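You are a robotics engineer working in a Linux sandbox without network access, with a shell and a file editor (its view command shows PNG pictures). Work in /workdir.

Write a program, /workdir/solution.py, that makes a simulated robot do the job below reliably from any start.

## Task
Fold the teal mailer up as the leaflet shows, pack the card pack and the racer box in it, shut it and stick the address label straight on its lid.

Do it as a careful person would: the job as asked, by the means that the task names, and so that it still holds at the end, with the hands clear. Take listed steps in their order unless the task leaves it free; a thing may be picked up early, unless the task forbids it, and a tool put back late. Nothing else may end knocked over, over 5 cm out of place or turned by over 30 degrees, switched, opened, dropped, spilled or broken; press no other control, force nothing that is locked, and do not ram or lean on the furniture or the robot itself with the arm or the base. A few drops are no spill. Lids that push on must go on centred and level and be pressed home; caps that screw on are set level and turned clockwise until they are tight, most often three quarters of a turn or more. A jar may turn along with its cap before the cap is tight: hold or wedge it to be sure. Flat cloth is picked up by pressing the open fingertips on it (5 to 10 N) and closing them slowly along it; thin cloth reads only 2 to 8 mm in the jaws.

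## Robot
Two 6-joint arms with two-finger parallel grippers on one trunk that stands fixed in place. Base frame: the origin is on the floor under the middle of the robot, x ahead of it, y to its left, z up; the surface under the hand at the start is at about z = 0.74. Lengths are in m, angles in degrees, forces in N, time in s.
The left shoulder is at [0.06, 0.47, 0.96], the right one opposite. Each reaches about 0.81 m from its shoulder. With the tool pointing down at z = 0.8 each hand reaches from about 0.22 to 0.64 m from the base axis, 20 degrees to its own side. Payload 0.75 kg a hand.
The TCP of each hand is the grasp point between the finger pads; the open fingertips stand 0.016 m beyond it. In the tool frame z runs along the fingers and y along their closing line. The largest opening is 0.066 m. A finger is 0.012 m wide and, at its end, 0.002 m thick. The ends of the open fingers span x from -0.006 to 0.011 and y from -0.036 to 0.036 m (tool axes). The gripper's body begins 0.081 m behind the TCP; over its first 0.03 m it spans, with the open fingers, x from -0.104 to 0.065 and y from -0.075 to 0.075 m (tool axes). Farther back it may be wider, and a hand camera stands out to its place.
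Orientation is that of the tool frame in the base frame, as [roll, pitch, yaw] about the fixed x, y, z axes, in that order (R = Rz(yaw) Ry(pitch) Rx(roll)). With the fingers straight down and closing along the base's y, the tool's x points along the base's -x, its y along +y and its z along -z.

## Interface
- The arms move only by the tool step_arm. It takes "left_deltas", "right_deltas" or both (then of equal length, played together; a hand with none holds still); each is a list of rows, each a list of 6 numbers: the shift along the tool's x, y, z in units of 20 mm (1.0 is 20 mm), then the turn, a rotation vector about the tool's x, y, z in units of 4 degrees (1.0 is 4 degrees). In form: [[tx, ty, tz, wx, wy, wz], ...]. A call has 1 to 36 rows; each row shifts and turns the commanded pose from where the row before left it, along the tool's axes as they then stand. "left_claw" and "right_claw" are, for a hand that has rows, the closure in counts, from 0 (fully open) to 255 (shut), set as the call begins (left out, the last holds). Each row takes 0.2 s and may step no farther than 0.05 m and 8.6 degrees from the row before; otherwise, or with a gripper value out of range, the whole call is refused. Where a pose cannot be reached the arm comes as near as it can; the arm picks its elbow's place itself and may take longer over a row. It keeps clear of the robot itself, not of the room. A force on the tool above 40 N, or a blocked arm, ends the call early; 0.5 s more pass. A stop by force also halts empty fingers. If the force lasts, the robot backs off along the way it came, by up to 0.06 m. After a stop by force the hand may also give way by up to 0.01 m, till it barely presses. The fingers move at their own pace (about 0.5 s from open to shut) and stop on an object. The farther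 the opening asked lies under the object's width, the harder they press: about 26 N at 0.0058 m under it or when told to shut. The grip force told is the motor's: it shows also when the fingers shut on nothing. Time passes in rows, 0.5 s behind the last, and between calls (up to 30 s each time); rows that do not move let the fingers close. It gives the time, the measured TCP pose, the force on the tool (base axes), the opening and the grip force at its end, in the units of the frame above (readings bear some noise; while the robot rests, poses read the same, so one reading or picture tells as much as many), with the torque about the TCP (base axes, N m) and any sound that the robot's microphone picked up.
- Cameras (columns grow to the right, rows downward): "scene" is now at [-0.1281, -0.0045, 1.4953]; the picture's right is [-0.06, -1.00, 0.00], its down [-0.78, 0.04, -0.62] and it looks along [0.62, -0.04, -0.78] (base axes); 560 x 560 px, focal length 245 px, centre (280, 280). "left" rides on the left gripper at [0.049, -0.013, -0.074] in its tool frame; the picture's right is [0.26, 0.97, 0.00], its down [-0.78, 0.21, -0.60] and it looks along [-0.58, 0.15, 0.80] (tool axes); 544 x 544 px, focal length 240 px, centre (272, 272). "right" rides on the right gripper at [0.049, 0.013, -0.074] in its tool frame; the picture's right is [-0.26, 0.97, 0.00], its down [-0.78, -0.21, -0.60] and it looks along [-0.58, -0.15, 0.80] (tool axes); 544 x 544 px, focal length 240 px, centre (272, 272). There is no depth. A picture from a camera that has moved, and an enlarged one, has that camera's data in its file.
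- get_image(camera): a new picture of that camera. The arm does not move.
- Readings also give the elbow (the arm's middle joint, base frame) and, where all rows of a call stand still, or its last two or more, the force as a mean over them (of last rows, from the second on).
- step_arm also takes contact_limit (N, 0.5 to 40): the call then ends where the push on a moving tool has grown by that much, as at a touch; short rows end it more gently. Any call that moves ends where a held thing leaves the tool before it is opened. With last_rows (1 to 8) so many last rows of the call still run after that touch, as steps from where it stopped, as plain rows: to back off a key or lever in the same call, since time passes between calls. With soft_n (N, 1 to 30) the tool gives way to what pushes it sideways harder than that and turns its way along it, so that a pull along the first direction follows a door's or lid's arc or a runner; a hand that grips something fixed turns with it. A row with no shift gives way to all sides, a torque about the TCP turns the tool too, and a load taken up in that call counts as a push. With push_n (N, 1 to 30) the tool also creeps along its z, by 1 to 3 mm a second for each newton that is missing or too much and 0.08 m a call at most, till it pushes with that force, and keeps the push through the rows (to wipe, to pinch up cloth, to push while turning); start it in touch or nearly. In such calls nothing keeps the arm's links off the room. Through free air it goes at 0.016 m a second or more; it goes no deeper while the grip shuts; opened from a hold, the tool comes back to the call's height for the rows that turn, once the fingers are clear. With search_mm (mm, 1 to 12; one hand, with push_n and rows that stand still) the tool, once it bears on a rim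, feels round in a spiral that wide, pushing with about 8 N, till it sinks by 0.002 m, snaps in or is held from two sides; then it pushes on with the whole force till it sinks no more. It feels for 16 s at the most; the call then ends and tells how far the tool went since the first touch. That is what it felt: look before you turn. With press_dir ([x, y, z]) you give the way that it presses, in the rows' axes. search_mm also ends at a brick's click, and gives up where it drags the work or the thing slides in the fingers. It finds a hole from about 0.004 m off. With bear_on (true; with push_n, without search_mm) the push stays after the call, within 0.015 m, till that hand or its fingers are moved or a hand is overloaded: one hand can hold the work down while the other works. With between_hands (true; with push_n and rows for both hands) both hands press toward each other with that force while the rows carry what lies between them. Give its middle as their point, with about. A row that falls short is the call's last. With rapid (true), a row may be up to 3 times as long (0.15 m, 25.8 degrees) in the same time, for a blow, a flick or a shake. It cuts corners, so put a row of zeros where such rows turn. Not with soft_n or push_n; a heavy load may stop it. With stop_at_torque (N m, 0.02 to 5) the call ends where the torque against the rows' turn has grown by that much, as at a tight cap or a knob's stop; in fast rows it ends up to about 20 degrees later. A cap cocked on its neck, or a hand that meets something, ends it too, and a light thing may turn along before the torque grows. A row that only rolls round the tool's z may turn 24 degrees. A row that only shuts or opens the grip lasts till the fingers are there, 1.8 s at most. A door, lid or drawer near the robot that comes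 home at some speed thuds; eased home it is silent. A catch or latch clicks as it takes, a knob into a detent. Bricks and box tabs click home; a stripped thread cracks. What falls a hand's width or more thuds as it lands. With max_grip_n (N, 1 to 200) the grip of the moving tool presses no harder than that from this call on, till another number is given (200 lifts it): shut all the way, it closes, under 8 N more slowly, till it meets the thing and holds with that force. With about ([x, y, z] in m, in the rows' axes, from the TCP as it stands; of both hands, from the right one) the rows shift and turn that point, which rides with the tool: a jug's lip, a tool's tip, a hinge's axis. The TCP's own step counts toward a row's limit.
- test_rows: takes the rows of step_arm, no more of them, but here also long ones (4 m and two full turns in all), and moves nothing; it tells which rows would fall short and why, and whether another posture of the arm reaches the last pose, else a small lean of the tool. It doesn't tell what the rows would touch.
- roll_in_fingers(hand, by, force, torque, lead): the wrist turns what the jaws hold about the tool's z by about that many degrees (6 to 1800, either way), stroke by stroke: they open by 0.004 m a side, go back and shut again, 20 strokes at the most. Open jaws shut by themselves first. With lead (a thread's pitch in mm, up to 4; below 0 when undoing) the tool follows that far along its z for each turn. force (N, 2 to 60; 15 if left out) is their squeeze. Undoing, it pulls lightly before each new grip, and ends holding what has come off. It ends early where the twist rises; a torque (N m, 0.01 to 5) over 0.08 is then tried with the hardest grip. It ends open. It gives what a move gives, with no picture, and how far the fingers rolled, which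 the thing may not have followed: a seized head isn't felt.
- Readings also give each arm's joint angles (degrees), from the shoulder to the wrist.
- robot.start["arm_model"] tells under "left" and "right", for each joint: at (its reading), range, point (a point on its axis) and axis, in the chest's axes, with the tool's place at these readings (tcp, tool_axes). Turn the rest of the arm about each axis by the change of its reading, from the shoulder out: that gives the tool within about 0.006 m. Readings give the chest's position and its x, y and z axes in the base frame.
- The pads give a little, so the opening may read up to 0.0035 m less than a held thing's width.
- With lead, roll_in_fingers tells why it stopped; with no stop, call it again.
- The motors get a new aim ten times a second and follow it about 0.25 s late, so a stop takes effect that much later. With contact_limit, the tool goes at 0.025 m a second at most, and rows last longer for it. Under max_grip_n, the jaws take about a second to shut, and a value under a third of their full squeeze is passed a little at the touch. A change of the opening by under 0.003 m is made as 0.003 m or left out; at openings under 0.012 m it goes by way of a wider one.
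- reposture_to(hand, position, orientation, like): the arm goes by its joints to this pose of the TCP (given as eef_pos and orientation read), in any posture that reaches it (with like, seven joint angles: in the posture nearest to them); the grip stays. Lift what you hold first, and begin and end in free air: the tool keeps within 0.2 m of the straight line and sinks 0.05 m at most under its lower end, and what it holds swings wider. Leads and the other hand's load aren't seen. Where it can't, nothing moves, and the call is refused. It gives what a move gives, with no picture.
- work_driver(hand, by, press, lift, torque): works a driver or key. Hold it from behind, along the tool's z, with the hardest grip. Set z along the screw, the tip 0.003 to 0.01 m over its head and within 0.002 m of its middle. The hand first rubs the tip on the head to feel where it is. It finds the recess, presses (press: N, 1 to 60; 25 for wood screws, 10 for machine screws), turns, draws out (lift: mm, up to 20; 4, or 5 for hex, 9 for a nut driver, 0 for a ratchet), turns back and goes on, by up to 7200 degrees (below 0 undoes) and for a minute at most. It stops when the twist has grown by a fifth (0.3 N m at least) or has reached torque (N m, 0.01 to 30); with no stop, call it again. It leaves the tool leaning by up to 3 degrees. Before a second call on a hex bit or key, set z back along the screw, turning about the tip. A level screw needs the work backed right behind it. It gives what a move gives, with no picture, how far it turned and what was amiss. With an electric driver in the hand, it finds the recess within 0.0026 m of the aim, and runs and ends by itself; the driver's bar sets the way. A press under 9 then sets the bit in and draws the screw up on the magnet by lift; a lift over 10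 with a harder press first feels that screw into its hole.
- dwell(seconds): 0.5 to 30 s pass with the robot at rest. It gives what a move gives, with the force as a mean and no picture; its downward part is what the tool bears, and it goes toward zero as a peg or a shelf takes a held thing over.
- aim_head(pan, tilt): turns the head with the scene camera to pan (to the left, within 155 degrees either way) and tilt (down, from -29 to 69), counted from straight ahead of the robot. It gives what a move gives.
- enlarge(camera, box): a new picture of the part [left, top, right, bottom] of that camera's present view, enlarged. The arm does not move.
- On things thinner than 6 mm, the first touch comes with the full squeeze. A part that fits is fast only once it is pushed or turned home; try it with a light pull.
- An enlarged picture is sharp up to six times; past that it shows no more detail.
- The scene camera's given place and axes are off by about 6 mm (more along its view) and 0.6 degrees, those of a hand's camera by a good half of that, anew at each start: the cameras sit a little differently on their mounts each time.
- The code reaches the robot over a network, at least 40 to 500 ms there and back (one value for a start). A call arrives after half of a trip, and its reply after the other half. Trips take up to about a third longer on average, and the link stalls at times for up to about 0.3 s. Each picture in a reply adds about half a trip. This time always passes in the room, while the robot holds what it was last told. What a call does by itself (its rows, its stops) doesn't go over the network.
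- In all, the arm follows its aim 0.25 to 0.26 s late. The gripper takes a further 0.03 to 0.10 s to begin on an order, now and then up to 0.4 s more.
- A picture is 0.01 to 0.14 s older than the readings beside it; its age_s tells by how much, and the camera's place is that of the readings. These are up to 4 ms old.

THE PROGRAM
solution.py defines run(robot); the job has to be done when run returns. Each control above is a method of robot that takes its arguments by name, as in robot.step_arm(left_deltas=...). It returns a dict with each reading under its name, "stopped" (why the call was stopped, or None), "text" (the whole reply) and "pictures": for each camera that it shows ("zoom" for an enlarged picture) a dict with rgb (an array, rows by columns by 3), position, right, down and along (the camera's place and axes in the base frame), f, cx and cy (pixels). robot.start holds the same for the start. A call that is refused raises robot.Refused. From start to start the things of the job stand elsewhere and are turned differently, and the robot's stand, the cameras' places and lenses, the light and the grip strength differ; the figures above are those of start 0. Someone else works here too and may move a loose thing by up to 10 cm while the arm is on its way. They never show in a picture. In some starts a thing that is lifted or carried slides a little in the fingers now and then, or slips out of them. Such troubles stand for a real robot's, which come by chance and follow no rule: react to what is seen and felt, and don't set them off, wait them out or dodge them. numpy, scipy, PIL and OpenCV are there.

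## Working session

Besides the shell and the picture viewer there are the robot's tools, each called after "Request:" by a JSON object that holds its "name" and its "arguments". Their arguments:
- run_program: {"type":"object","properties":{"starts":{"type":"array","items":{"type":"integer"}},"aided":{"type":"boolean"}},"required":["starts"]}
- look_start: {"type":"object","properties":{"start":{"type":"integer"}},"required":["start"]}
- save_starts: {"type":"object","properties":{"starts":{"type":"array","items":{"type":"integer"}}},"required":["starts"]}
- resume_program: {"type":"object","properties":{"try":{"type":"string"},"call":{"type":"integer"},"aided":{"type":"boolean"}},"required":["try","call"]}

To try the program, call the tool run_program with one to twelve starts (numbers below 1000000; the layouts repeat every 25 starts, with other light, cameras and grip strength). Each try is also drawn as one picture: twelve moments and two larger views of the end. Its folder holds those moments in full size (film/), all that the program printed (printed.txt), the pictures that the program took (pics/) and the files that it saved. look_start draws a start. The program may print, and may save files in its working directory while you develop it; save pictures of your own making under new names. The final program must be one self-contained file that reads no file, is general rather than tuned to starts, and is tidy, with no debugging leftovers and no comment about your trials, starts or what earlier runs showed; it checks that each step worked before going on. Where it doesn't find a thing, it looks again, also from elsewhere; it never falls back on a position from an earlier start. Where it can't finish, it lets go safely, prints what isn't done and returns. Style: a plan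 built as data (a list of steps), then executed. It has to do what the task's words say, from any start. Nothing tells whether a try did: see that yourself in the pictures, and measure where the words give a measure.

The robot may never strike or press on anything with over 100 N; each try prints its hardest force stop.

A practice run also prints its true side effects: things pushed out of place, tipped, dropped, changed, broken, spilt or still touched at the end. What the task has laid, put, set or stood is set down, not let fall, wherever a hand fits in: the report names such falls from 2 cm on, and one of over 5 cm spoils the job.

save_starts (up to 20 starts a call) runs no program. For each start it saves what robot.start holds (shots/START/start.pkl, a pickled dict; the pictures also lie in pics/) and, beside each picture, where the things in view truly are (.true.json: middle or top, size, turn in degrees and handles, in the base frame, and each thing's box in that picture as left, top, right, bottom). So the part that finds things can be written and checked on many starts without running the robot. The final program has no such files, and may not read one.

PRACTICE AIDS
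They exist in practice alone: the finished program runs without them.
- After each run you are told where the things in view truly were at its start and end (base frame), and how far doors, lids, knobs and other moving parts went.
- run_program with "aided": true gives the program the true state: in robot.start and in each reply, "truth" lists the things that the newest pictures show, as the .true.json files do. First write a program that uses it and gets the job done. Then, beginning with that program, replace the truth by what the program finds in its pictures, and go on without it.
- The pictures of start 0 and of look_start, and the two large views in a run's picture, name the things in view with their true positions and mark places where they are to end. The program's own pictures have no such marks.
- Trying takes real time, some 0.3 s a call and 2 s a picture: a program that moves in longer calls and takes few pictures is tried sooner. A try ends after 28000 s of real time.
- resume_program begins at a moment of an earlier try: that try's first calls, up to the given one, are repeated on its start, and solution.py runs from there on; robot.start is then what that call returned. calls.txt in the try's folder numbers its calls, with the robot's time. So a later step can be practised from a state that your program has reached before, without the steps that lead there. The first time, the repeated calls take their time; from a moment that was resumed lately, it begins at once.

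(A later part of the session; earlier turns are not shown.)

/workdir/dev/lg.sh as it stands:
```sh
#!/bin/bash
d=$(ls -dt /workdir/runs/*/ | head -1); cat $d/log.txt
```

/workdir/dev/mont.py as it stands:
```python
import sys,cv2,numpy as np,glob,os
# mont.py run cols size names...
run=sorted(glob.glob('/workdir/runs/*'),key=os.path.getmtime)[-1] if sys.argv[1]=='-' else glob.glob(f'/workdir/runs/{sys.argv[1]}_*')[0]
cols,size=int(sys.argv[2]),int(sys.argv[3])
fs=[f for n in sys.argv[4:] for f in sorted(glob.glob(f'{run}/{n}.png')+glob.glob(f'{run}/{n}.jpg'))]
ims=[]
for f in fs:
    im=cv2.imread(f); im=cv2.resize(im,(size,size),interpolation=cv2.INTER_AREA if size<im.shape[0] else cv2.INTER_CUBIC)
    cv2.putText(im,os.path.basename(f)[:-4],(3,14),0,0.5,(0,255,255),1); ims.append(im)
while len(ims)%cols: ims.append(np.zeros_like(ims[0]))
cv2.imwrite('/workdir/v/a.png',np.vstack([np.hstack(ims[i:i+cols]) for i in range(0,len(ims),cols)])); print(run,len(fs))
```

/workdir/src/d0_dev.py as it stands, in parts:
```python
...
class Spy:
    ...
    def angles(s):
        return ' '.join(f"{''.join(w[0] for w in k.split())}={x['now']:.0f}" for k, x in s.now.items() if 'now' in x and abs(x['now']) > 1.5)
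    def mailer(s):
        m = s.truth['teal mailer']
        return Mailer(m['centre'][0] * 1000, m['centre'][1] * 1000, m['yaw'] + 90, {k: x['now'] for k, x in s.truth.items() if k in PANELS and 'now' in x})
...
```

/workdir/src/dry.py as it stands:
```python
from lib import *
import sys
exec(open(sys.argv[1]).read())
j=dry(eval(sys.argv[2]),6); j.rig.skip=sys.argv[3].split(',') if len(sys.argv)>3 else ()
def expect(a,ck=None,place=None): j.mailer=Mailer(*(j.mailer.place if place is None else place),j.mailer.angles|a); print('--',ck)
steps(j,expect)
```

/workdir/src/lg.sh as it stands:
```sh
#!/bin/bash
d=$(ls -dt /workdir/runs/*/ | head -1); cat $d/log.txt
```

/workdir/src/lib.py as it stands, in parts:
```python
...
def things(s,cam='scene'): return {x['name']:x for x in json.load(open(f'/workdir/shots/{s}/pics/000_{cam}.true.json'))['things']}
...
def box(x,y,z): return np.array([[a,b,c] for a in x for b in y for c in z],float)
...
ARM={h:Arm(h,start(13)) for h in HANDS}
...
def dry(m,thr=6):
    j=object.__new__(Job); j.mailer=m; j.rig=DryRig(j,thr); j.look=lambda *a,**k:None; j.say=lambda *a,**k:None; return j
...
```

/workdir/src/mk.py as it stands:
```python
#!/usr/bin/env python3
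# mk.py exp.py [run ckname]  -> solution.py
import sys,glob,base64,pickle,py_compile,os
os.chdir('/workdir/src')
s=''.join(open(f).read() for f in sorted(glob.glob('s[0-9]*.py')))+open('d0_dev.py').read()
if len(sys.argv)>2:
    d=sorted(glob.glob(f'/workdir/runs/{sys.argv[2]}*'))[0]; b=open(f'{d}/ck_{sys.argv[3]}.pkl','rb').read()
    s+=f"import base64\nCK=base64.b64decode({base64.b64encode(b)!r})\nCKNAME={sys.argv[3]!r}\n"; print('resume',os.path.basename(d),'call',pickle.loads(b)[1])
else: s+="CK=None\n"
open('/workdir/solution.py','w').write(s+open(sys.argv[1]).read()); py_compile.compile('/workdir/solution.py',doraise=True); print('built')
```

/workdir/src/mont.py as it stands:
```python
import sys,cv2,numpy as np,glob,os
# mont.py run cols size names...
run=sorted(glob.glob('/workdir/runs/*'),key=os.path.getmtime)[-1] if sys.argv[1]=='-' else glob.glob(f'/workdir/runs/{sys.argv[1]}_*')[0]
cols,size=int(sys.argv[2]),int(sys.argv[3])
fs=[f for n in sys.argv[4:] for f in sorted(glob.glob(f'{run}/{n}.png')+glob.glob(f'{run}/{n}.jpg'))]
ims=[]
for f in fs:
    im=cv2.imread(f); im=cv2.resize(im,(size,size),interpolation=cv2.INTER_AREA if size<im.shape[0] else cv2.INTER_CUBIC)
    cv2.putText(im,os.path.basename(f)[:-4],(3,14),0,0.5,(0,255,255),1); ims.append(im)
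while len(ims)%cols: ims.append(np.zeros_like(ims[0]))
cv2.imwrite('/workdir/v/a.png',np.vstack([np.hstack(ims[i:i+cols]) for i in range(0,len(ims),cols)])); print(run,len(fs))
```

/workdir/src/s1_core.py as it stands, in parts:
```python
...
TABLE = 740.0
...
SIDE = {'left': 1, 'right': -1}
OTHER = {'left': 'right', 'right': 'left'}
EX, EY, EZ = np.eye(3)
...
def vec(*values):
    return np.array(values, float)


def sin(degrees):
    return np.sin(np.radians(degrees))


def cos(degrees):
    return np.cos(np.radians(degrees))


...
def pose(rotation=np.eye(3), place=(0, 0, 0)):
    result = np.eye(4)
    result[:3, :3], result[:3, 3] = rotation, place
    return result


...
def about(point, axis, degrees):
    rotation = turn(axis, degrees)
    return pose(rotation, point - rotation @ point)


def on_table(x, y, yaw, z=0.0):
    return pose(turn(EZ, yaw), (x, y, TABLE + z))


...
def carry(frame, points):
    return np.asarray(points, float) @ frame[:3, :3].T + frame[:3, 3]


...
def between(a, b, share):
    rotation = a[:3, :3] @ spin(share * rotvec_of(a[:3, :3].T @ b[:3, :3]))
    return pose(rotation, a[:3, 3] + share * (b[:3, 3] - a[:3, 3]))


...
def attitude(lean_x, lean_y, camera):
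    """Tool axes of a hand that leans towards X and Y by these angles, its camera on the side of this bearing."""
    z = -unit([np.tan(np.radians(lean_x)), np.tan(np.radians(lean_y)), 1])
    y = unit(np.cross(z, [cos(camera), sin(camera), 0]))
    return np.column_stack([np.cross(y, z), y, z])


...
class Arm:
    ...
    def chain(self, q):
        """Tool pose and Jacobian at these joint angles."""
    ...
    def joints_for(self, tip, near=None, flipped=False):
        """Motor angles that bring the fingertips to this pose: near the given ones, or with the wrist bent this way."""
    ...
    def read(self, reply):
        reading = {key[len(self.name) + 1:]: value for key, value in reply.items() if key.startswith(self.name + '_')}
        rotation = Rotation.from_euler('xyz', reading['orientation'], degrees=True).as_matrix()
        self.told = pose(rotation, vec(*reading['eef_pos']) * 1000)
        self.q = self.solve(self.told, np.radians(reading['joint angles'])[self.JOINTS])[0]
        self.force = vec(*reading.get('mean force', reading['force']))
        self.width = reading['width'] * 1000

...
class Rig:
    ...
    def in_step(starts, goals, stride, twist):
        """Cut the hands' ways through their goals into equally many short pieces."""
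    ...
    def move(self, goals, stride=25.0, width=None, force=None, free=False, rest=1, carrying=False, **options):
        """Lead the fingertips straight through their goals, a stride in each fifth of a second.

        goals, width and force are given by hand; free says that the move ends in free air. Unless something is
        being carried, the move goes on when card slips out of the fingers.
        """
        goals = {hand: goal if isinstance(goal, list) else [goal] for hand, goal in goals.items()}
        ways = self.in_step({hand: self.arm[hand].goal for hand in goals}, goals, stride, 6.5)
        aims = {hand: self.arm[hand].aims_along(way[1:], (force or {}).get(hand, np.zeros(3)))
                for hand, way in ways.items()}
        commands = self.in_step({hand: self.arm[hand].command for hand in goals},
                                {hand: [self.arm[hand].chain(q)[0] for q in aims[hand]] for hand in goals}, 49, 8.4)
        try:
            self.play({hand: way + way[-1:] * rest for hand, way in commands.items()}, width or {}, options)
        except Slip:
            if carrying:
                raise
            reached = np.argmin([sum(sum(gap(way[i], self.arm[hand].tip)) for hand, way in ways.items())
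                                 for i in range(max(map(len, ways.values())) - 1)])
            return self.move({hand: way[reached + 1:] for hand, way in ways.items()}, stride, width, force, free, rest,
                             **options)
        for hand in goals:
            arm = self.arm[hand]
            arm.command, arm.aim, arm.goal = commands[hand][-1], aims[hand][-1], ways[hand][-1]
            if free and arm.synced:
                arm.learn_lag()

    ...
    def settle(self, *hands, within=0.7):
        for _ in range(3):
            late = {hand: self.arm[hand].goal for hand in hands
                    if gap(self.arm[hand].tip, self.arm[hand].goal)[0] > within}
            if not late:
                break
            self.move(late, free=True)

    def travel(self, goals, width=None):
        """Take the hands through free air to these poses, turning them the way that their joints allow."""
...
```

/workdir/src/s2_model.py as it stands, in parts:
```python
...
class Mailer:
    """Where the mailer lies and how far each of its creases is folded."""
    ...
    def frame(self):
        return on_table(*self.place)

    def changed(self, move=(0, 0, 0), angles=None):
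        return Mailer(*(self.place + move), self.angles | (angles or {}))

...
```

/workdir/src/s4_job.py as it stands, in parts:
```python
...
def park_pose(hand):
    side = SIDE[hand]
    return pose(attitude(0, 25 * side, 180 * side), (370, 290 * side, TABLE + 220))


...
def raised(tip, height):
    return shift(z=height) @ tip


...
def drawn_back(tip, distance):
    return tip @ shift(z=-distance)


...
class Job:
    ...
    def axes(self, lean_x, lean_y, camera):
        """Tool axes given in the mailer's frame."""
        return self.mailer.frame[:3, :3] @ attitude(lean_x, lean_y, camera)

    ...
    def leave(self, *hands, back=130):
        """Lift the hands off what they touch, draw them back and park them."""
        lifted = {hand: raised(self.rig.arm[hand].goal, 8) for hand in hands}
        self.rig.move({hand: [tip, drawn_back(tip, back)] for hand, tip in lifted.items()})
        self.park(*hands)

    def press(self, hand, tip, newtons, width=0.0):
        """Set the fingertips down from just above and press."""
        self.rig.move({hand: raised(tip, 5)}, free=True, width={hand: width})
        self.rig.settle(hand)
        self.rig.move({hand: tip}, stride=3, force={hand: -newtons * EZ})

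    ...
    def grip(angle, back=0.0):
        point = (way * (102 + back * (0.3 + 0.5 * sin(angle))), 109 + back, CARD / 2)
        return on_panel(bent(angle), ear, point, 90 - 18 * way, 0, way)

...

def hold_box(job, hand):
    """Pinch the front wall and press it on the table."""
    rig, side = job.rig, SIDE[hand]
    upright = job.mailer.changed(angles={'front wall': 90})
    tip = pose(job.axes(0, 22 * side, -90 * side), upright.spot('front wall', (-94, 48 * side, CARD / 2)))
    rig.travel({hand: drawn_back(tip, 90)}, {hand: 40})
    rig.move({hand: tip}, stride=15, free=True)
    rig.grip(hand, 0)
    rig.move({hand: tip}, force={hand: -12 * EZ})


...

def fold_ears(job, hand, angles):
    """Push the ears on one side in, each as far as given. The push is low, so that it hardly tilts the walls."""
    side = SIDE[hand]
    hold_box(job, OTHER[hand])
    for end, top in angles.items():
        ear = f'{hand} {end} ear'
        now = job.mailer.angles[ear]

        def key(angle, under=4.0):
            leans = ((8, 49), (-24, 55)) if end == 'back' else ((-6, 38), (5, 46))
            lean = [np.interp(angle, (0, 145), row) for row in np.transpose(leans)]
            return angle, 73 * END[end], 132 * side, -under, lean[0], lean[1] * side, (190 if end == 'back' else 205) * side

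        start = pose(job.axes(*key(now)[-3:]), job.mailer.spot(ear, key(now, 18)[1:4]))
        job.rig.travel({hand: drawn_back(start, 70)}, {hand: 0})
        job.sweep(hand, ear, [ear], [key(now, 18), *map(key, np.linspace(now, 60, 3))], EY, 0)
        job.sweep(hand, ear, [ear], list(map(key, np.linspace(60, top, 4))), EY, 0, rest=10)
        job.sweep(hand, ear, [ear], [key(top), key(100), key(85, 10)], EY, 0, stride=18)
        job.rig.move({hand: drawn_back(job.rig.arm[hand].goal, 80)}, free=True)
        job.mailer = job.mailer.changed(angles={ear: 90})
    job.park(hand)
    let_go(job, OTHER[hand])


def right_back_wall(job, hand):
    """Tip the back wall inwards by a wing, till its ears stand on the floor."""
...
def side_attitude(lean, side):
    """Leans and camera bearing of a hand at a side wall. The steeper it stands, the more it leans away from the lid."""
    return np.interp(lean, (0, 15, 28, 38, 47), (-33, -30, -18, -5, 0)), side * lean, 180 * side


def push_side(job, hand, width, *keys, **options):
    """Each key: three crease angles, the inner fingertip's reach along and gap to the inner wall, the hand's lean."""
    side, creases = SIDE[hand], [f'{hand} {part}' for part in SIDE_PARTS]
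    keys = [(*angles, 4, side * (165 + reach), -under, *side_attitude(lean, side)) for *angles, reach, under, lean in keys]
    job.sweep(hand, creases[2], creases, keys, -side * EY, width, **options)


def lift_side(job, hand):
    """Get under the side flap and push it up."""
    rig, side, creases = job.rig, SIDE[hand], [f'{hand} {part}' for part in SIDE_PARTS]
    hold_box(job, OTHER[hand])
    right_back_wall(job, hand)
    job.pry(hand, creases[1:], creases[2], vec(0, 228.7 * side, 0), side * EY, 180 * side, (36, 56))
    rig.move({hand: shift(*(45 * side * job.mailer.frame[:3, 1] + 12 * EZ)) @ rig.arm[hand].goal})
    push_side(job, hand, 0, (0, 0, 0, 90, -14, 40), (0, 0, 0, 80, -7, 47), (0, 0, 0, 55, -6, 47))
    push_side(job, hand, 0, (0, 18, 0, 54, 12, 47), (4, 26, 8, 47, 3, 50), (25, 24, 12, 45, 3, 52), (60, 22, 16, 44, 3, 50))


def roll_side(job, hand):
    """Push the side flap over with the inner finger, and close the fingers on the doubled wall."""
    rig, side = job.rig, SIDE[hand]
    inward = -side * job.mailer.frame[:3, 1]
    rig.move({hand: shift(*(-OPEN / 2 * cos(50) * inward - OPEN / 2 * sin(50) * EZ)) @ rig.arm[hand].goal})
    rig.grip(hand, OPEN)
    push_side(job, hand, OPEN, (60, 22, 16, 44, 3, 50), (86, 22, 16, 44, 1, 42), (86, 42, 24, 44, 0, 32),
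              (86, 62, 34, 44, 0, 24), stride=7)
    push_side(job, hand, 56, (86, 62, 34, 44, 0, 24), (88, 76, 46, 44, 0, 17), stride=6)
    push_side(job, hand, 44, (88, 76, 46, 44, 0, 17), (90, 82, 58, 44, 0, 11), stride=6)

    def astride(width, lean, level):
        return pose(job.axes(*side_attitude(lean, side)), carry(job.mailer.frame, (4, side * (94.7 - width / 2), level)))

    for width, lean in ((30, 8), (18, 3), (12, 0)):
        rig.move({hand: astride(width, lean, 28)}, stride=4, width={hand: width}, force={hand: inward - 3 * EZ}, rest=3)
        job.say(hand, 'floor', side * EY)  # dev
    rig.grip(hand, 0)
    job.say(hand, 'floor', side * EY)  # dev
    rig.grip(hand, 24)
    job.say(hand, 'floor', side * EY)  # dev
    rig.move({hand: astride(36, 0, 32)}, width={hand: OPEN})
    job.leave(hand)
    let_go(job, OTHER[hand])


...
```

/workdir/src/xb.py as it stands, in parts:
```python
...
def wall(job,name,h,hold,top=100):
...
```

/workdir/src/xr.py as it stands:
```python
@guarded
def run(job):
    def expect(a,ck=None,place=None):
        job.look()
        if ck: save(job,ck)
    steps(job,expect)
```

Request:
{"name": "resume_program", "arguments": {"try": "058_start13", "call": 306, "aided": true}}

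```text
start 13: the program ran to its end; ended at 716 s after 82 calls; force stops 1, the hardest at 49 N; side effects: order box front is still touched; picture: runs/059_start13/film.png
truly, at the start (base frame, m): teal mailer middle [0.348, 0.0, 0.741], turned -90.0 degrees; card pack middle [0.345, 0.323, 0.758], turned -6.0 degrees; teal mailer inside top [0.352, 0.0, 0.743], turned -90.0 degrees; racer box middle [0.365, 0.452, 0.76], turned -13.0 degrees; address label middle [0.278, -0.348, 0.815], turned -99.0 degrees; teal mailer right outer wall middle [0.347, -0.126, 0.741], turned to -0.0 degrees (shut 90.0, open 0.0); teal mailer left inner wall middle [0.348, 0.197, 0.741], turned to 0.0 degrees (shut 90.0, open 0.0); teal mailer right wall top middle [0.347, -0.162, 0.741], turned to 0.0 degrees (shut 90.0, open 0.0); teal mailer right front ear middle [0.26, -0.115, 0.741], turned to -0.0 degrees (shut 90.0, open 0.0); teal mailer left wall top middle [0.348, 0.162, 0.741], turned to 0.0 degrees (shut 90.0, open 0.0); teal mailer right back ear middle [0.435, -0.115, 0.741], turned to 0.0 degrees (shut 90.0, open 0.0); teal mailer right inner wall middle [0.347, -0.197, 0.741], turned to 0.0 degrees (shut 90.0, open 0.0); teal mailer left outer wall middle [0.348, 0.126, 0.741], turned to -0.0 degrees (shut 90.0, open 0.0); teal mailer front wall middle [0.259, 0.0, 0.741], turned to 0.0 degrees (shut 90.0, open 0.0); teal mailer back wall middle [0.437, 0.0, 0.741], turned to -0.0 degrees (shut 90.0, open 0.0); teal mailer left back ear middle [0.436, 0.115, 0.741], turned to 0.0 degrees (shut 90.0, open 0.0)
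truly, at the end (base frame, m): teal mailer middle [0.426, -0.003, 0.741], turned -97.0 degrees; card pack middle [0.345, 0.323, 0.758], turned -6.0 degrees; teal mailer inside top [0.43, -0.004, 0.743], turned -97.0 degrees; racer box middle [0.365, 0.452, 0.76], turned -13.0 degrees; address label middle [0.279, -0.349, 0.815], turned -99.0 degrees; teal mailer left front ear middle [0.406, 0.094, 0.773], turned to 81.2 degrees (shut 90.0, open 0.0); teal mailer front wall middle [0.37, 0.004, 0.774], turned to 89.8 degrees (shut 90.0, open 0.0); teal mailer right inner wall middle [0.402, -0.198, 0.749], turned to 2.0 degrees (shut 90.0, open 0.0); teal mailer left back ear middle [0.468, 0.084, 0.772], turned to 85.0 degrees (shut 90.0, open 0.0); teal mailer right wall top middle [0.406, -0.164, 0.742], turned to 9.9 degrees (shut 90.0, open 0.0); teal mailer left outer wall middle [0.442, 0.122, 0.742], turned to 0.5 degrees (shut 90.0, open 0.0); teal mailer back wall middle [0.481, -0.01, 0.774], turned to 91.6 degrees (shut 90.0, open 0.0); label feeder middle [0.32, -0.355, 0.777], turned -99.0 degrees; teal mailer left wall top middle [0.446, 0.157, 0.742], turned to -0.3 degrees (shut 90.0, open 0.0); teal mailer right outer wall middle [0.41, -0.128, 0.742], turned to 0.0 degrees (shut 90.0, open 0.0); teal mailer left lid wing middle [0.49, 0.095, 0.861], turned to 1.3 degrees (shut 90.0, open 0.0)
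truly, parts that move: teal mailer right outer wall turns from 90 (shut) to 0 (open) degrees: -0 at the start, -0 to 4 on the way, 0 at the end; teal mailer left inner wall turns from 90 (shut) to 0 (open) degrees: 0 at the start, -0.1 to 8.3 on the way, -0.1 at the end; teal mailer right wall top turns from 90 (shut) to 0 (open) degrees: 0 at the start, -0.2 to 15 on the way, 9.9 at the end; teal mailer right front ear turns from 90 (shut) to 0 (open) degrees: -0 at the start, -26.4 to 151.3 on the way, 84.8 at the end; teal mailer left wall top turns from 90 (shut) to 0 (open) degrees: 0 at the start, -0.3 to 9 on the way, -0.3 at the end; teal mailer right back ear turns from 90 (shut) to 0 (open) degrees: 0 at the start, -47.2 to 150.1 on the way, 83.7 at the end; teal mailer right inner wall turns from 90 (shut) to 0 (open) degrees: 0 at the start, -0.2 to 14.7 on the way, 2 at the end; teal mailer left outer wall turns from 90 (shut) to 0 (open) degrees: -0 at the start, -0 to 10 on the way, 0.5 at the end
```

```bash
cd /workdir/src; ./lg.sh | cut -c1-200
```

```text
s00 lfe=81 lbe=85 bw=90 fw=88 at [426.  -4.  -8.] tip [  4.4 101.3  57.5] F [ 2. -2.  4.] w 0.0
s01 lfe=81 lbe=85 fw=88 bw=90 at [426.  -4.  -8.] tip [  1.2 103.3  55.6] F [-1.  2. -1.] w 0.0
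s02 lfe=81 lbe=85 fw=88 bw=90 at [426.  -4.  -8.] tip [ -2.4 104.4  49.7] F [0. 1. 3.] w 0.0
s03 lfe=82 lbe=85 fw=89 bw=90 at [424.  -4.  -8.] tip [ -5.2 109.1  39.2] F [ 1. -1.  3.] w 0.0
s04 lbe=85 lfe=81 bw=90 fw=88 at [424.  -4.  -8.] tip [11.7 98.4 84.6] F [ 1. -1. -6.] w 0.0
look [424.  -4.  -8.] fw=88? bw=90? lfe=81 lbe=85? rfe=-12 rbe=-25 
== checkpoint p1 call 330 t 610.0
s05 rfe=54 lfe=81 fw=89 rbe=-25 lbe=85 at [424.  -5.  -8.] tip [ -71.  -127.5   -2.1] F [-8. -5.  5.] w 0.0
s06 rfe=151 lfe=81 fw=89 lbe=85 rbe=-25 bw=89 at [424.  -4.  -8.] tip [ -71.9 -131.9   -5.6] F [-4. -4.  5.] w 0.0
s07 rfe=85 lfe=81 fw=89 rbe=-25 lbe=85 at [424.  -4.  -8.] tip [ -70.6 -129.5   -9.4] F [ 7.  5. -8.] w 0.0
s08 rbe=56 lfe=81 fw=89 rfe=85 lbe=85 at [423.  -4.  -8.] tip [  71.2 -130.7   -4. ] F [ 8.  2. -9.] w 0.0
s09 rbe=150 lfe=81 fw=89 rfe=85 bw=83 lbe=85 at [423.  -4.  -8.] tip [  69.2 -134.7   -4.4] F [-6. -6.  6.] w 0.0
s10 rbe=84 lfe=81 rfe=85 fw=89 lbe=85 bw=83 at [423.  -4.  -8.] tip [  66.5 -133.7   -8.4] F [ 6.  5. -9.] w 0.0
look [423.  -4.  -8.] fw=88? bw=83? lfe=81 lbe=85? rfe=85 rbe=84 
== checkpoint e2 call 361 t 668.1
s11 rw=4 lfe=81 fw=92 lbe=85 rbe=84 bw=92 l=3 at [425.  -5.  -8.] tip [  45.3 -113.2  134.5] F [13.  5. -4.] w 0.0
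s12 lfe=81 fw=89 lbe=85 bw=92 rfe=85 at [425.  -5.  -8.] tip [  96.6 -161.1  178.5] F [11.  4. -5.] w 0.0
s13 riw=15 lfe=81 rwt=15 fw=89 row=4 lbe=85 rbe=84 rfe=85 bw=92 at [426.  -4.  -7.] tip [  -3.5 -227.    -1. ] F [-2. -6. -6.] w 66.1
s14 lfe=81 fw=89 lbe=85 rfe=85 rbe=84 bw=92 at [426.  -4.  -7.] tip [  -7.3 -233.8    0.8] F [2. 2. 4.] w 65.7
s15 lfe=81 fw=89 rwt=11 riw=2 rfe=85 rbe=84 lbe=85 bw=92 at [427.  -3.  -7.] tip [  -9.9 -203.6   51.7] F [-1. -1. -6.] w 65.7
s16 riw=2 rwt=11 lfe=81 fw=89 lbe=85 rfe=85 rbe=84 bw=92 at [427.  -3.  -7.] tip [  -8.6 -231.6  -16.3] F [0. 1. 4.] w 65.7
STOP 388 stopped in row 6 (right hand): the force on the tool passed its limit at 49 N (the readings are from after the stop); the commanded pose is now the me
trouble {'right': (array([ 23.,  24., 122.,  52.,  28., -17.]), (np.float64(34.02729815438969), np.float64(20.042885479691247)))}
 keys, -side * EY, width, **options)
  File "solution.py", line 817, in sweep
    self.rig.move({hand: way}, width={hand: width}, **{'stride': 12} | options)
  File "solution.py", line 294, in move
    self.play({hand: way + way[-1:] * rest for hand, way in commands.items()}, width or {}, options)
  File "solution.py", line 322, in play
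    raise (Slip if 'held thing' in trouble else Setback)(f'a move was stopped: {trouble}')
<run_path>.Setback: a move was stopped: stopped in row 6 (right hand): the force on the tool passed its limit at 49 N (the readings are from after the stop); the commande
```

```bash
cd /workdir/src; ls ../runs/059_start13/film; tail -5 ../runs/059_start13/calls.txt | cut -c1-300; python3 mont.py 059 3 420 's00' 's13' 's14' 's15' 's16' 'film/11*'
```

```text
00_239s.png
01_276s.png
02_307s.png
03_341s.png
04_384s.png
05_428s.png
06_450s.png
07_503s.png
08_560s.png
09_598s.png
10_668s.png
11_716s.png
384 710.0 s enlarge
385 712.8 s step_arm
386 713.0 s enlarge
387 714.5 s step_arm
388 716.3 s step_arm
/workdir/runs/059_start13 6
```

View /workdir/v/a.png

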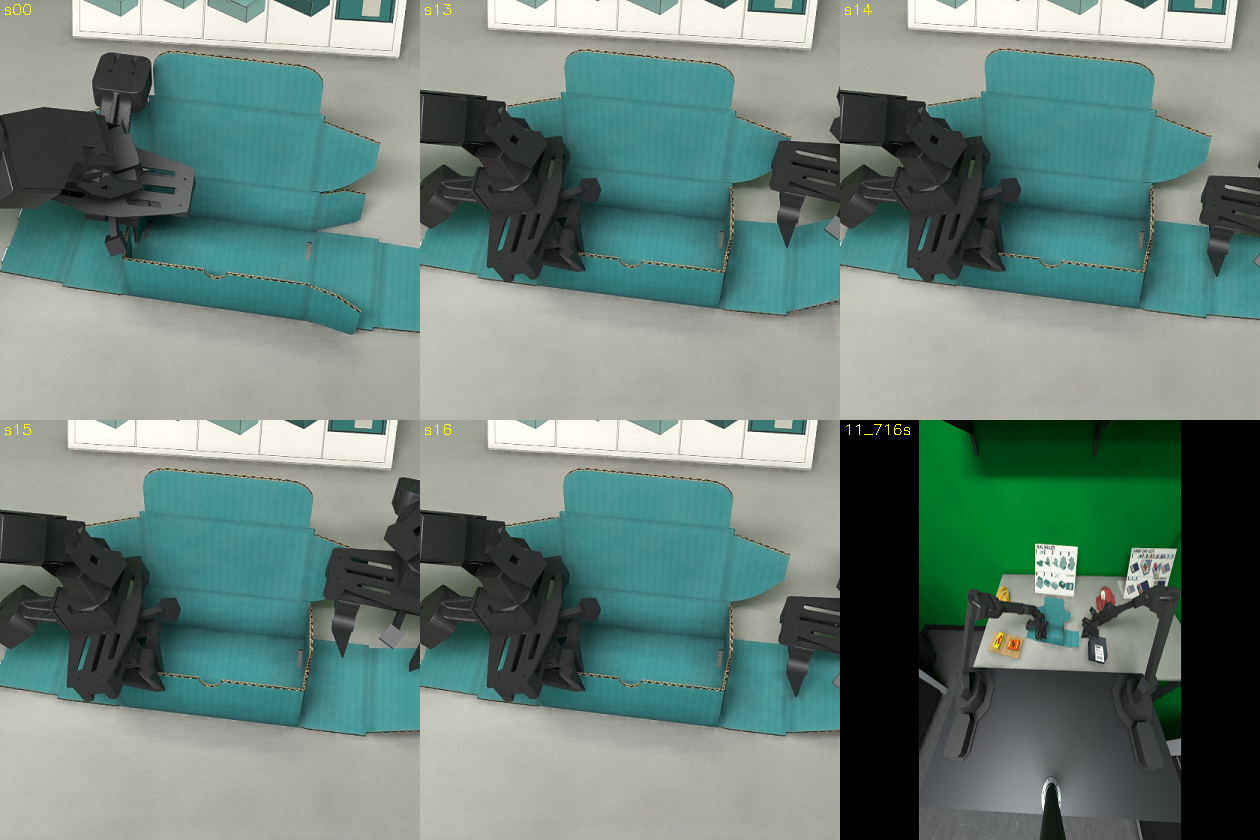

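```bash
cd /workdir/src; python3 - <<'E'
s=open('s4_job.py').read()
a=s.index('def hold_box'); b=s.index('def fold_ears')
s=s[:a]+'''def box_grip(mailer, hand):
    """Pose of a hand that pinches the front wall."""
    side = SIDE[hand]
    return mailer.frame @ pose(attitude(0, 22 * side, -90 * side), (-56.5, 48 * side, 39))


def hold_box(job, hand, place=None):
    """Pinch the front wall, slide the box to this place, and press it on the table."""
    rig, tip = job.rig, box_grip(job.mailer, hand)
    rig.travel({hand: drawn_back(tip, 90)}, {hand: 40})
    rig.move({hand: tip}, stride=15, free=True)
    rig.settle(hand)
    rig.grip(hand, 0)
    if place is not None:
        way = [job.mailer.changed(share * (place - job.mailer.place)) for share in np.linspace(0, 1, 6)]
        rig.move({hand: [raised(box_grip(mailer, hand), 2) for mailer in way]}, stride=12, free=True)
        rig.settle(hand)
        job.mailer = way[-1]
    rig.move({hand: box_grip(job.mailer, hand)}, force={hand: -12 * EZ})


def let_go(job, hand):
    job.rig.move({hand: job.rig.arm[hand].goal})
    job.rig.grip(hand, 40)
    job.leave(hand, back=80)


'''+s[b:]
s=s.replace('''    side = SIDE[hand]
    hold_box(job, OTHER[hand])
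    for end, top in angles.items():''','''    side = SIDE[hand]
    hold_box(job, OTHER[hand], place)
    for end, top in angles.items():''').replace('def fold_ears(job, hand, angles):','def fold_ears(job, hand, angles, place=None):')
a=s.index('def lift_side'); b=s.index('def roll_side')
s=s[:a]+'''def lift_side(job, hand):
    """Tilt the box till the side flap is clear of the table, get under the flap and push it up."""
    rig, side, holder = job.rig, SIDE[hand], OTHER[hand]
    hold_box(job, holder)
    right_back_wall(job, hand)
    level = box_grip(job.mailer, holder)
    tilted = raised(about(level[:3, 3], job.mailer.frame[:3, 0], 7 * side) @ level, 16)

    def under(y, z, lean):
        return pose(job.axes(*side_attitude(lean, side)), carry(job.mailer.frame, (4, y * side, z)))

    rig.move({hand: under(250, 110, 47)}, free=True)
    rig.move({holder: tilted}, stride=8, free=True)
    job.say(hand, 'floor', EZ)  # dev
    rig.move({hand: [under(245, 22, 47), under(216, 20, 47)]}, stride=15, free=True)
    job.say(hand, 'floor', EZ)  # dev
    rig.move({hand: under(203, 42, 50), holder: level}, stride=6)
    rig.move({holder: level}, force={holder: -12 * EZ})
    job.say(hand, 'floor', EZ)  # dev
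    push_side(job, hand, 0, (12, 18, 8, 47, 3, 50), (30, 20, 12, 45, 3, 52), (60, 22, 16, 44, 3, 50))


'''+s[b:]
s=s.replace('''        self.rig.move({hand: [tip, drawn_back(tip, back)] for hand, tip in lifted.items()})
''','''        self.rig.move({hand: [tip, drawn_back(tip, back), pose(tip[:3, :3], between(drawn_back(tip, back), park_pose(hand), 0.6)[:3, 3])]
                       for hand, tip in lifted.items()})
''')
open('s4_job.py','w').write(s)
E
cat > x9.py <<'E'
def seat(job,hand,newtons):
    side=SIDE[hand]; rig=job.rig
    tip=pose(job.axes(-28,0,180*side),carry(job.mailer.frame,(0,side*88.5,69)))
    rig.travel({hand:drawn_back(tip,60)},{hand:0})
    for n in newtons:
        job.press(hand,tip,n) if n==newtons[0] else rig.move({hand:tip},force={hand:-n*EZ},rest=3)
        job.say(hand,'floor',EZ)
    rig.move({hand:raised(tip,15)}); job.say(hand,'floor',EZ)
    job.leave(hand,back=60)
def steps(job,expect):
    expect({})
    lift_side(job,'left'); 
    roll_side(job,'left'); expect({'left outer wall':90,'left wall top':90,'left inner wall':90},'s1')
    seat(job,'left',(6,12,18)); expect({},'p1')
    fold_ears(job,'right',{'front':153,'back':153},vec(415,100,12)); expect({'right front ear':88,'right back ear':88},'e2')
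    lift_side(job,'right'); 
    roll_side(job,'right'); expect({'right outer wall':90,'right wall top':90,'right inner wall':90},'s2'); job.say()
E
python3 dry.py x9.py "Mailer(425,-4,-9,{'back wall':88,'front wall':88,'left front ear':90,'left back ear':90,'right front ear':-19,'right back ear':-25})" lfe,rfe,lbe,rbe,floor,row,low,liw,lwt,riw,rwt,fw,rw,lw
```

```text
-- None
-- s1
-- p1Traceback (most recent call last):
  File "/workdir/src/dry.py", line 6, in <module>
    steps(j,expect)
    ~~~~~^^^^^^^^^^
  File "<string>", line 15, in steps
  File "/workdir/src/s4_job.py", line 241, in fold_ears
    job.rig.travel({hand: drawn_back(start, 70)}, {hand: 0})
    ~~~~~~~~~~~~~~^^^^^^^^^^^^^^^^^^^^^^^^^^^^^^^^^^^^^^^^^^
  File "/workdir/src/s1_core.py", line 337, in travel
    ends = {hand: (self.arm[hand].q, self.arm[hand].joints_for(goal, flipped=self.arm[hand].flipped))
                                     ~~~~~~~~~~~~~~~~~~~~~~~~~^^^^^^^^^^^^^^^^^^^^^^^^^^^^^^^^^^^^^^
  File "/workdir/src/s1_core.py", line 194, in joints_for
    raise Setback(f'the {self.name} hand cannot reach {tip[:3, 3].round()}')
lib.Setback: the right hand cannot reach [548. -48. 802.]
```

```bash
cd /workdir/src; cat >> lib.py <<'E'
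class IKRig(DryRig):
    """reach only: worst joint margin, least wrist bend, worst jump"""
    def move(s,goals,stride=25.0,width=None,force=None,free=False,rest=1,**o):
        goals={h:g if isinstance(g,list) else [g] for h,g in goals.items()}
        ways=s.in_step({h:s.arm[h].goal for h in goals},goals,40,12)
        for h in ways:
            a=s.arm[h]
            for t in ways[h][1:]:
                q=a.joints_for(t,a.q); a.q=q; a.goal=t
                mg=np.degrees(np.minimum(q-a.limits[:,0],a.limits[:,1]-q))
                if mg.min()<s.mg[0]: s.mg=(mg.min(),h[0]+str(mg.argmin()))
                if t[2,3]<TABLE+150: s.sing=min(s.sing,abs(np.degrees(q[4])))
def reach(f,m):
    j=dry(m); j.rig.__class__=IKRig; j.rig.mg=(99,''); j.rig.sing=99
    try: f(j)
    except Setback as e: return 'X'+str(e)[4]+str(e).split('reach')[-1].replace(' ','').replace('.',' ')
    return f'{j.rig.mg[0]:.0f}{j.rig.mg[1]}/{j.rig.sing:.0f}'
E
cat > o10.py <<'E'
from lib import *
import sys
hand=sys.argv[1]; side=SIDE[hand]
A={'back wall':88,'front wall':88,f'{hand} front ear':-20*(side<0),f'{hand} back ear':-25*(side<0)}
def f(j): fold_ears(j,hand,{'front':153,'back':153}); lift_side(j,hand); roll_side(j,hand)
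for y in (0,-60,-105):
  for x in (370,400):
    print(hand,x,y*side,*[f'{yaw*side}: {reach(f,Mailer(x,y*side,yaw*side,A))}' for yaw in (-12,0,12,24)],sep=' | ')
E
python3 o10.py left > /tmp/l.txt & python3 o10.py right; wait; cat /tmp/l.txt; python3 -c "
from lib import *
print(np.degrees(ARM['left'].limits).round(),np.degrees(ARM['right'].limits).round())"
```

```text
right | 370 | 0 | 12: 13r1/12 | 0: 22r1/13 | -12: 18r3/10 | -24: Xr[263 -97 758 ]
right | 400 | 0 | 12: 7r1/14 | 0: 18r1/15 | -12: 25r3/13 | -24: Xr[278 -85 757 ]
right | 370 | 60 | 12: 7r1/17 | 0: 18r1/19 | -12: 12r3/8 | -24: Xr[283 -41 759 ]
right | 400 | 60 | 12: Xr[515 -38 757 ] | 0: 14r1/20 | -12: 20r3/9 | -24: Xr[303 -41 758 ]
right | 370 | 105 | 12: Xr[485 7 757 ] | 0: 15r1/16 | -12: 8r3/4 | -24: Xr[292 5 759 ]
right | 400 | 105 | 12: Xr[533 -43 802 ] | 0: 10r1/17 | -12: 11r1/6 | -24: Xr[313 4 759 ]
left | 370 | 0 | -12: 16l1/12 | 0: 25l1/13 | 12: 18l3/10 | 24: Xl[266 98 758 ]
left | 400 | 0 | -12: 11l1/14 | 0: 21l1/15 | 12: 25l3/13 | 24: Xl[276 89 757 ]
left | 370 | -60 | -12: 11l1/18 | 0: 21l1/19 | 12: 12l3/9 | 24: Xl[280 41 759 ]
left | 400 | -60 | -12: 5l1/21 | 0: 18l1/21 | 12: 20l3/11 | 24: Xl[303 41 758 ]
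left | 370 | -105 | -12: 6l1/18 | 0: 18l1/17 | 12: 8l3/5 | 24: Xl[295 -6 759 ]
left | 400 | -105 | -12: Xl[502 8 757 ] | 0: 14l1/19 | 12: 11l1/7 | 24: Xl[310 -4 759 ]
[[-175.  175.]
 [-104.   70.]
 [   2.  178.]
 [-175.  175.]
 [-105.  126.]
 [-175.  175.]] [[-175.  175.]
 [-104.   70.]
 [   2.  178.]
 [-175.  175.]
 [-105.  126.]
 [-175.  175.]]
```

```bash
cd /workdir/src; cat >> lib.py <<'E'
def layout(s):
    t=things(s); l=t['address label']; y=l['yaw']; c=vec(*l['centre'][:2])*1000+42*vec(cos(y+90),sin(y+90))
    F=carry(on_table(*c,y),box((-60,60),(-59,59),(0,77)))
    a,b=(vec(*t[k]['centre'][:2])*1000 for k in ('card pack','racer box')); yb=t['card pack']['yaw']-3
    B=carry(on_table(*(a+b)/2,yb),box((-65,65),(-135,135),(0,9)))
    I=[carry(on_table(*a,t['card pack']['yaw']),box((-28,28),(-45,45),(9,27))),carry(on_table(*b,t['racer box']['yaw']),box((-47,47),(-20,20),(9,31)))]
    return F,B,I
E
cat > o10.py <<'E'
from lib import *
import sys
hand='right'; side=SIDE[hand]
A={'back wall':88,'front wall':88,f'{hand} front ear':-20*(side<0),f'{hand} back ear':-25*(side<0)}
def f(j): fold_ears(j,hand,{'front':153,'back':153}); lift_side(j,hand); roll_side(j,hand)
for y in (120,140):
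  for x in (370,390):
    print(hand,x,y,*[f'{yaw}: {reach(f,Mailer(x,y,yaw,A))}' for yaw in (4,0,-4)],sep=' | ')
for s in range(25):
    F,B,I=layout(s); print(s,F[:,1].max().round(),B[:,1].min().round(),end=' | ')
print(things(0)['card pack'],things(0)['racer box'],things(0)['order board'])
E
python3 o10.py
```

```text
right | 370 | 120 | 4: 9r1/19 | 0: 13r1/15 | -4: 14r1/11
right | 390 | 120 | 4: 5r1/20 | 0: 10r1/16 | -4: 12r1/12
right | 370 | 140 | 4: 7r1/18 | 0: 11r1/14 | -4: 9r1/10
right | 390 | 140 | 4: 2r1/20 | 0: 8r1/16 | -4: 7r1/11
0 -354.0 210.0 | 1 -370.0 253.0 | 2 -307.0 212.0 | 3 -289.0 266.0 | 4 -294.0 206.0 | 5 -322.0 265.0 | 6 -445.0 185.0 | 7 -262.0 370.0 | 8 -392.0 194.0 | 9 -347.0 211.0 | 10 -379.0 172.0 | 11 -273.0 251.0 | 12 -351.0 145.0 | 13 -286.0 244.0 | 14 -355.0 202.0 | 15 -349.0 199.0 | 16 -333.0 200.0 | 17 -274.0 315.0 | 18 -356.0 213.0 | 19 -324.0 167.0 | 20 -252.0 353.0 | 21 -371.0 188.0 | 22 -294.0 206.0 | 23 -281.0 329.0 | 24 -321.0 203.0 | {'name': 'card pack', 'centre': [0.373, 0.294, 0.758], 'size': [0.056, 0.09, 0.018], 'yaw': 17.0, 'tilt': 0, 'foot_top_z': [0.749, 0.767], 'box': [176, 294, 205, 316]} {'name': 'racer box', 'centre': [0.342, 0.42, 0.76], 'size': [0.095, 0.04, 0.022], 'yaw': 10.0, 'tilt': 0, 'foot_top_z': [0.749, 0.771], 'box': [142, 299, 160, 328]} {'name': 'order board', 'centre': [0.356, 0.362, 0.744], 'size': [0.13, 0.27, 0.009], 'yaw': 14.0, 'tilt': 0, 'foot_top_z': [0.74, 0.749], 'box': [128, 288, 211, 338]}
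```

```bash
cd /workdir/src; python3 - <<'E'
s=open('s1_core.py').read()
s=s.replace('''        commands = self.in_step({hand: self.arm[hand].command for hand in goals},
                                {hand: [self.arm[hand].chain(q)[0] for q in aims[hand]] for hand in goals}, 49, 8.4)
''','''        joints = np.hstack([[self.arm[hand].aim, *aims[hand]] for hand in goals])
        joints = np.vstack([np.linspace(a, b, int(np.degrees(np.abs(b - a).max()) / 10) + 2)[1:]
                            for a, b in zip(joints, joints[1:])])
        commands = self.in_step({hand: self.arm[hand].command for hand in goals},
                                {hand: [self.arm[hand].chain(q)[0] for q in joints[:, 6 * i:6 * i + 6]]
                                 for i, hand in enumerate(goals)}, 49, 8.4)
''')
open('s1_core.py','w').write(s)
E
sed -i 's/vec(415,100,12)/vec(380,110,0)/' x9.py
python3 dry.py x9.py "Mailer(425,-4,-9,{'back wall':88,'front wall':88,'left front ear':90,'left back ear':90,'right front ear':-19,'right back ear':-25})" lfe,rfe,lbe,rbe,floor,row,low,liw,lwt,riw,rwt,fw,rw,lw
cat x9.py xr.py > /tmp/x.py; python3 mk.py /tmp/x.py 058 s1
```

```text
-- None
-- s1
-- p1
-- e2
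-- s2
resume 058_start13 call 306
built
```

Request:
{"name": "resume_program", "arguments": {"try": "058_start13", "call": 306, "aided": true}}

```text
start 13: the program ran to its end; ended at 846 s after 181 calls; force stops 0; side effects: none; picture: runs/060_start13/film.png
truly, at the start (base frame, m): teal mailer middle [0.348, 0.0, 0.741], turned -90.0 degrees; card pack middle [0.345, 0.323, 0.758], turned -6.0 degrees; teal mailer inside top [0.352, 0.0, 0.743], turned -90.0 degrees; racer box middle [0.365, 0.452, 0.76], turned -13.0 degrees; address label middle [0.278, -0.348, 0.815], turned -99.0 degrees; teal mailer right outer wall middle [0.347, -0.126, 0.741], turned to -0.0 degrees (shut 90.0, open 0.0); teal mailer left inner wall middle [0.348, 0.197, 0.741], turned to 0.0 degrees (shut 90.0, open 0.0); teal mailer right wall top middle [0.347, -0.162, 0.741], turned to 0.0 degrees (shut 90.0, open 0.0); teal mailer right front ear middle [0.26, -0.115, 0.741], turned to -0.0 degrees (shut 90.0, open 0.0); teal mailer left wall top middle [0.348, 0.162, 0.741], turned to 0.0 degrees (shut 90.0, open 0.0); teal mailer right back ear middle [0.435, -0.115, 0.741], turned to 0.0 degrees (shut 90.0, open 0.0); teal mailer right inner wall middle [0.347, -0.197, 0.741], turned to 0.0 degrees (shut 90.0, open 0.0); teal mailer left outer wall middle [0.348, 0.126, 0.741], turned to -0.0 degrees (shut 90.0, open 0.0); teal mailer front wall middle [0.259, 0.0, 0.741], turned to 0.0 degrees (shut 90.0, open 0.0); teal mailer back wall middle [0.437, 0.0, 0.741], turned to -0.0 degrees (shut 90.0, open 0.0); teal mailer left back ear middle [0.436, 0.115, 0.741], turned to 0.0 degrees (shut 90.0, open 0.0)
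truly, at the end (base frame, m): teal mailer middle [0.38, 0.111, 0.741], turned -90.0 degrees; card pack middle [0.345, 0.323, 0.758], turned -6.0 degrees; teal mailer inside top [0.384, 0.111, 0.743], turned -90.0 degrees; racer box middle [0.365, 0.452, 0.76], turned -13.0 degrees; address label middle [0.278, -0.348, 0.815], turned -99.0 degrees; teal mailer left lid wing middle [0.441, 0.217, 0.862], turned to 1.2 degrees (shut 90.0, open 0.0); teal mailer left wall top middle [0.38, 0.202, 0.806], turned to 93.0 degrees (shut 90.0, open 0.0); teal mailer tuck flap middle [0.444, 0.111, 0.945], turned to 0.0 degrees (shut 90.0, open 0.0); label feeder middle [0.319, -0.355, 0.777], turned -99.0 degrees; teal mailer left outer wall middle [0.38, 0.205, 0.774], turned to 89.6 degrees (shut 90.0, open 0.0); teal mailer left inner wall middle [0.38, 0.198, 0.774], turned to 86.4 degrees (shut 90.0, open 0.0); teal mailer left front ear middle [0.348, 0.202, 0.773], turned to 89.5 degrees (shut 90.0, open 0.0); teal mailer left back ear middle [0.413, 0.201, 0.774], turned to 89.5 degrees (shut 90.0, open 0.0); teal mailer lid middle [0.441, 0.111, 0.861], turned to 0.1 degrees (shut 90.0, open 0.0); order board middle [0.355, 0.392, 0.744], turned -9.0 degrees; teal mailer front wall middle [0.323, 0.112, 0.774], turned to 89.6 degrees (shut 90.0, open 0.0)
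truly, parts that move: teal mailer right outer wall turns from 90 (shut) to 0 (open) degrees: -0 at the start, -0 to 90.3 on the way, 89.9 at the end; teal mailer left inner wall turns from 90 (shut) to 0 (open) degrees: 0 at the start, -0.1 to 104.5 on the way, 86.4 at the end; teal mailer right wall top turns from 90 (shut) to 0 (open) degrees: 0 at the start, 0 to 99 on the way, 69.5 at the end; teal mailer right front ear turns from 90 (shut) to 0 (open) degrees: -0 at the start, -12.1 to 145.2 on the way, 89.5 at the end; teal mailer left wall top turns from 90 (shut) to 0 (open) degrees: 0 at the start, -0.3 to 99.4 on the way, 93 at the end; teal mailer right back ear turns from 90 (shut) to 0 (open) degrees: 0 at the start, -25.1 to 153.4 on the way, 89.5 at the end; teal mailer right inner wall turns from 90 (shut) to 0 (open) degrees: 0 at the start, -0.4 to 109.2 on the way, 108.8 at the end; teal mailer left outer wall turns from 90 (shut) to 0 (open) degrees: -0 at the start, -0 to 90.4 on the way, 89.6 at the end
```

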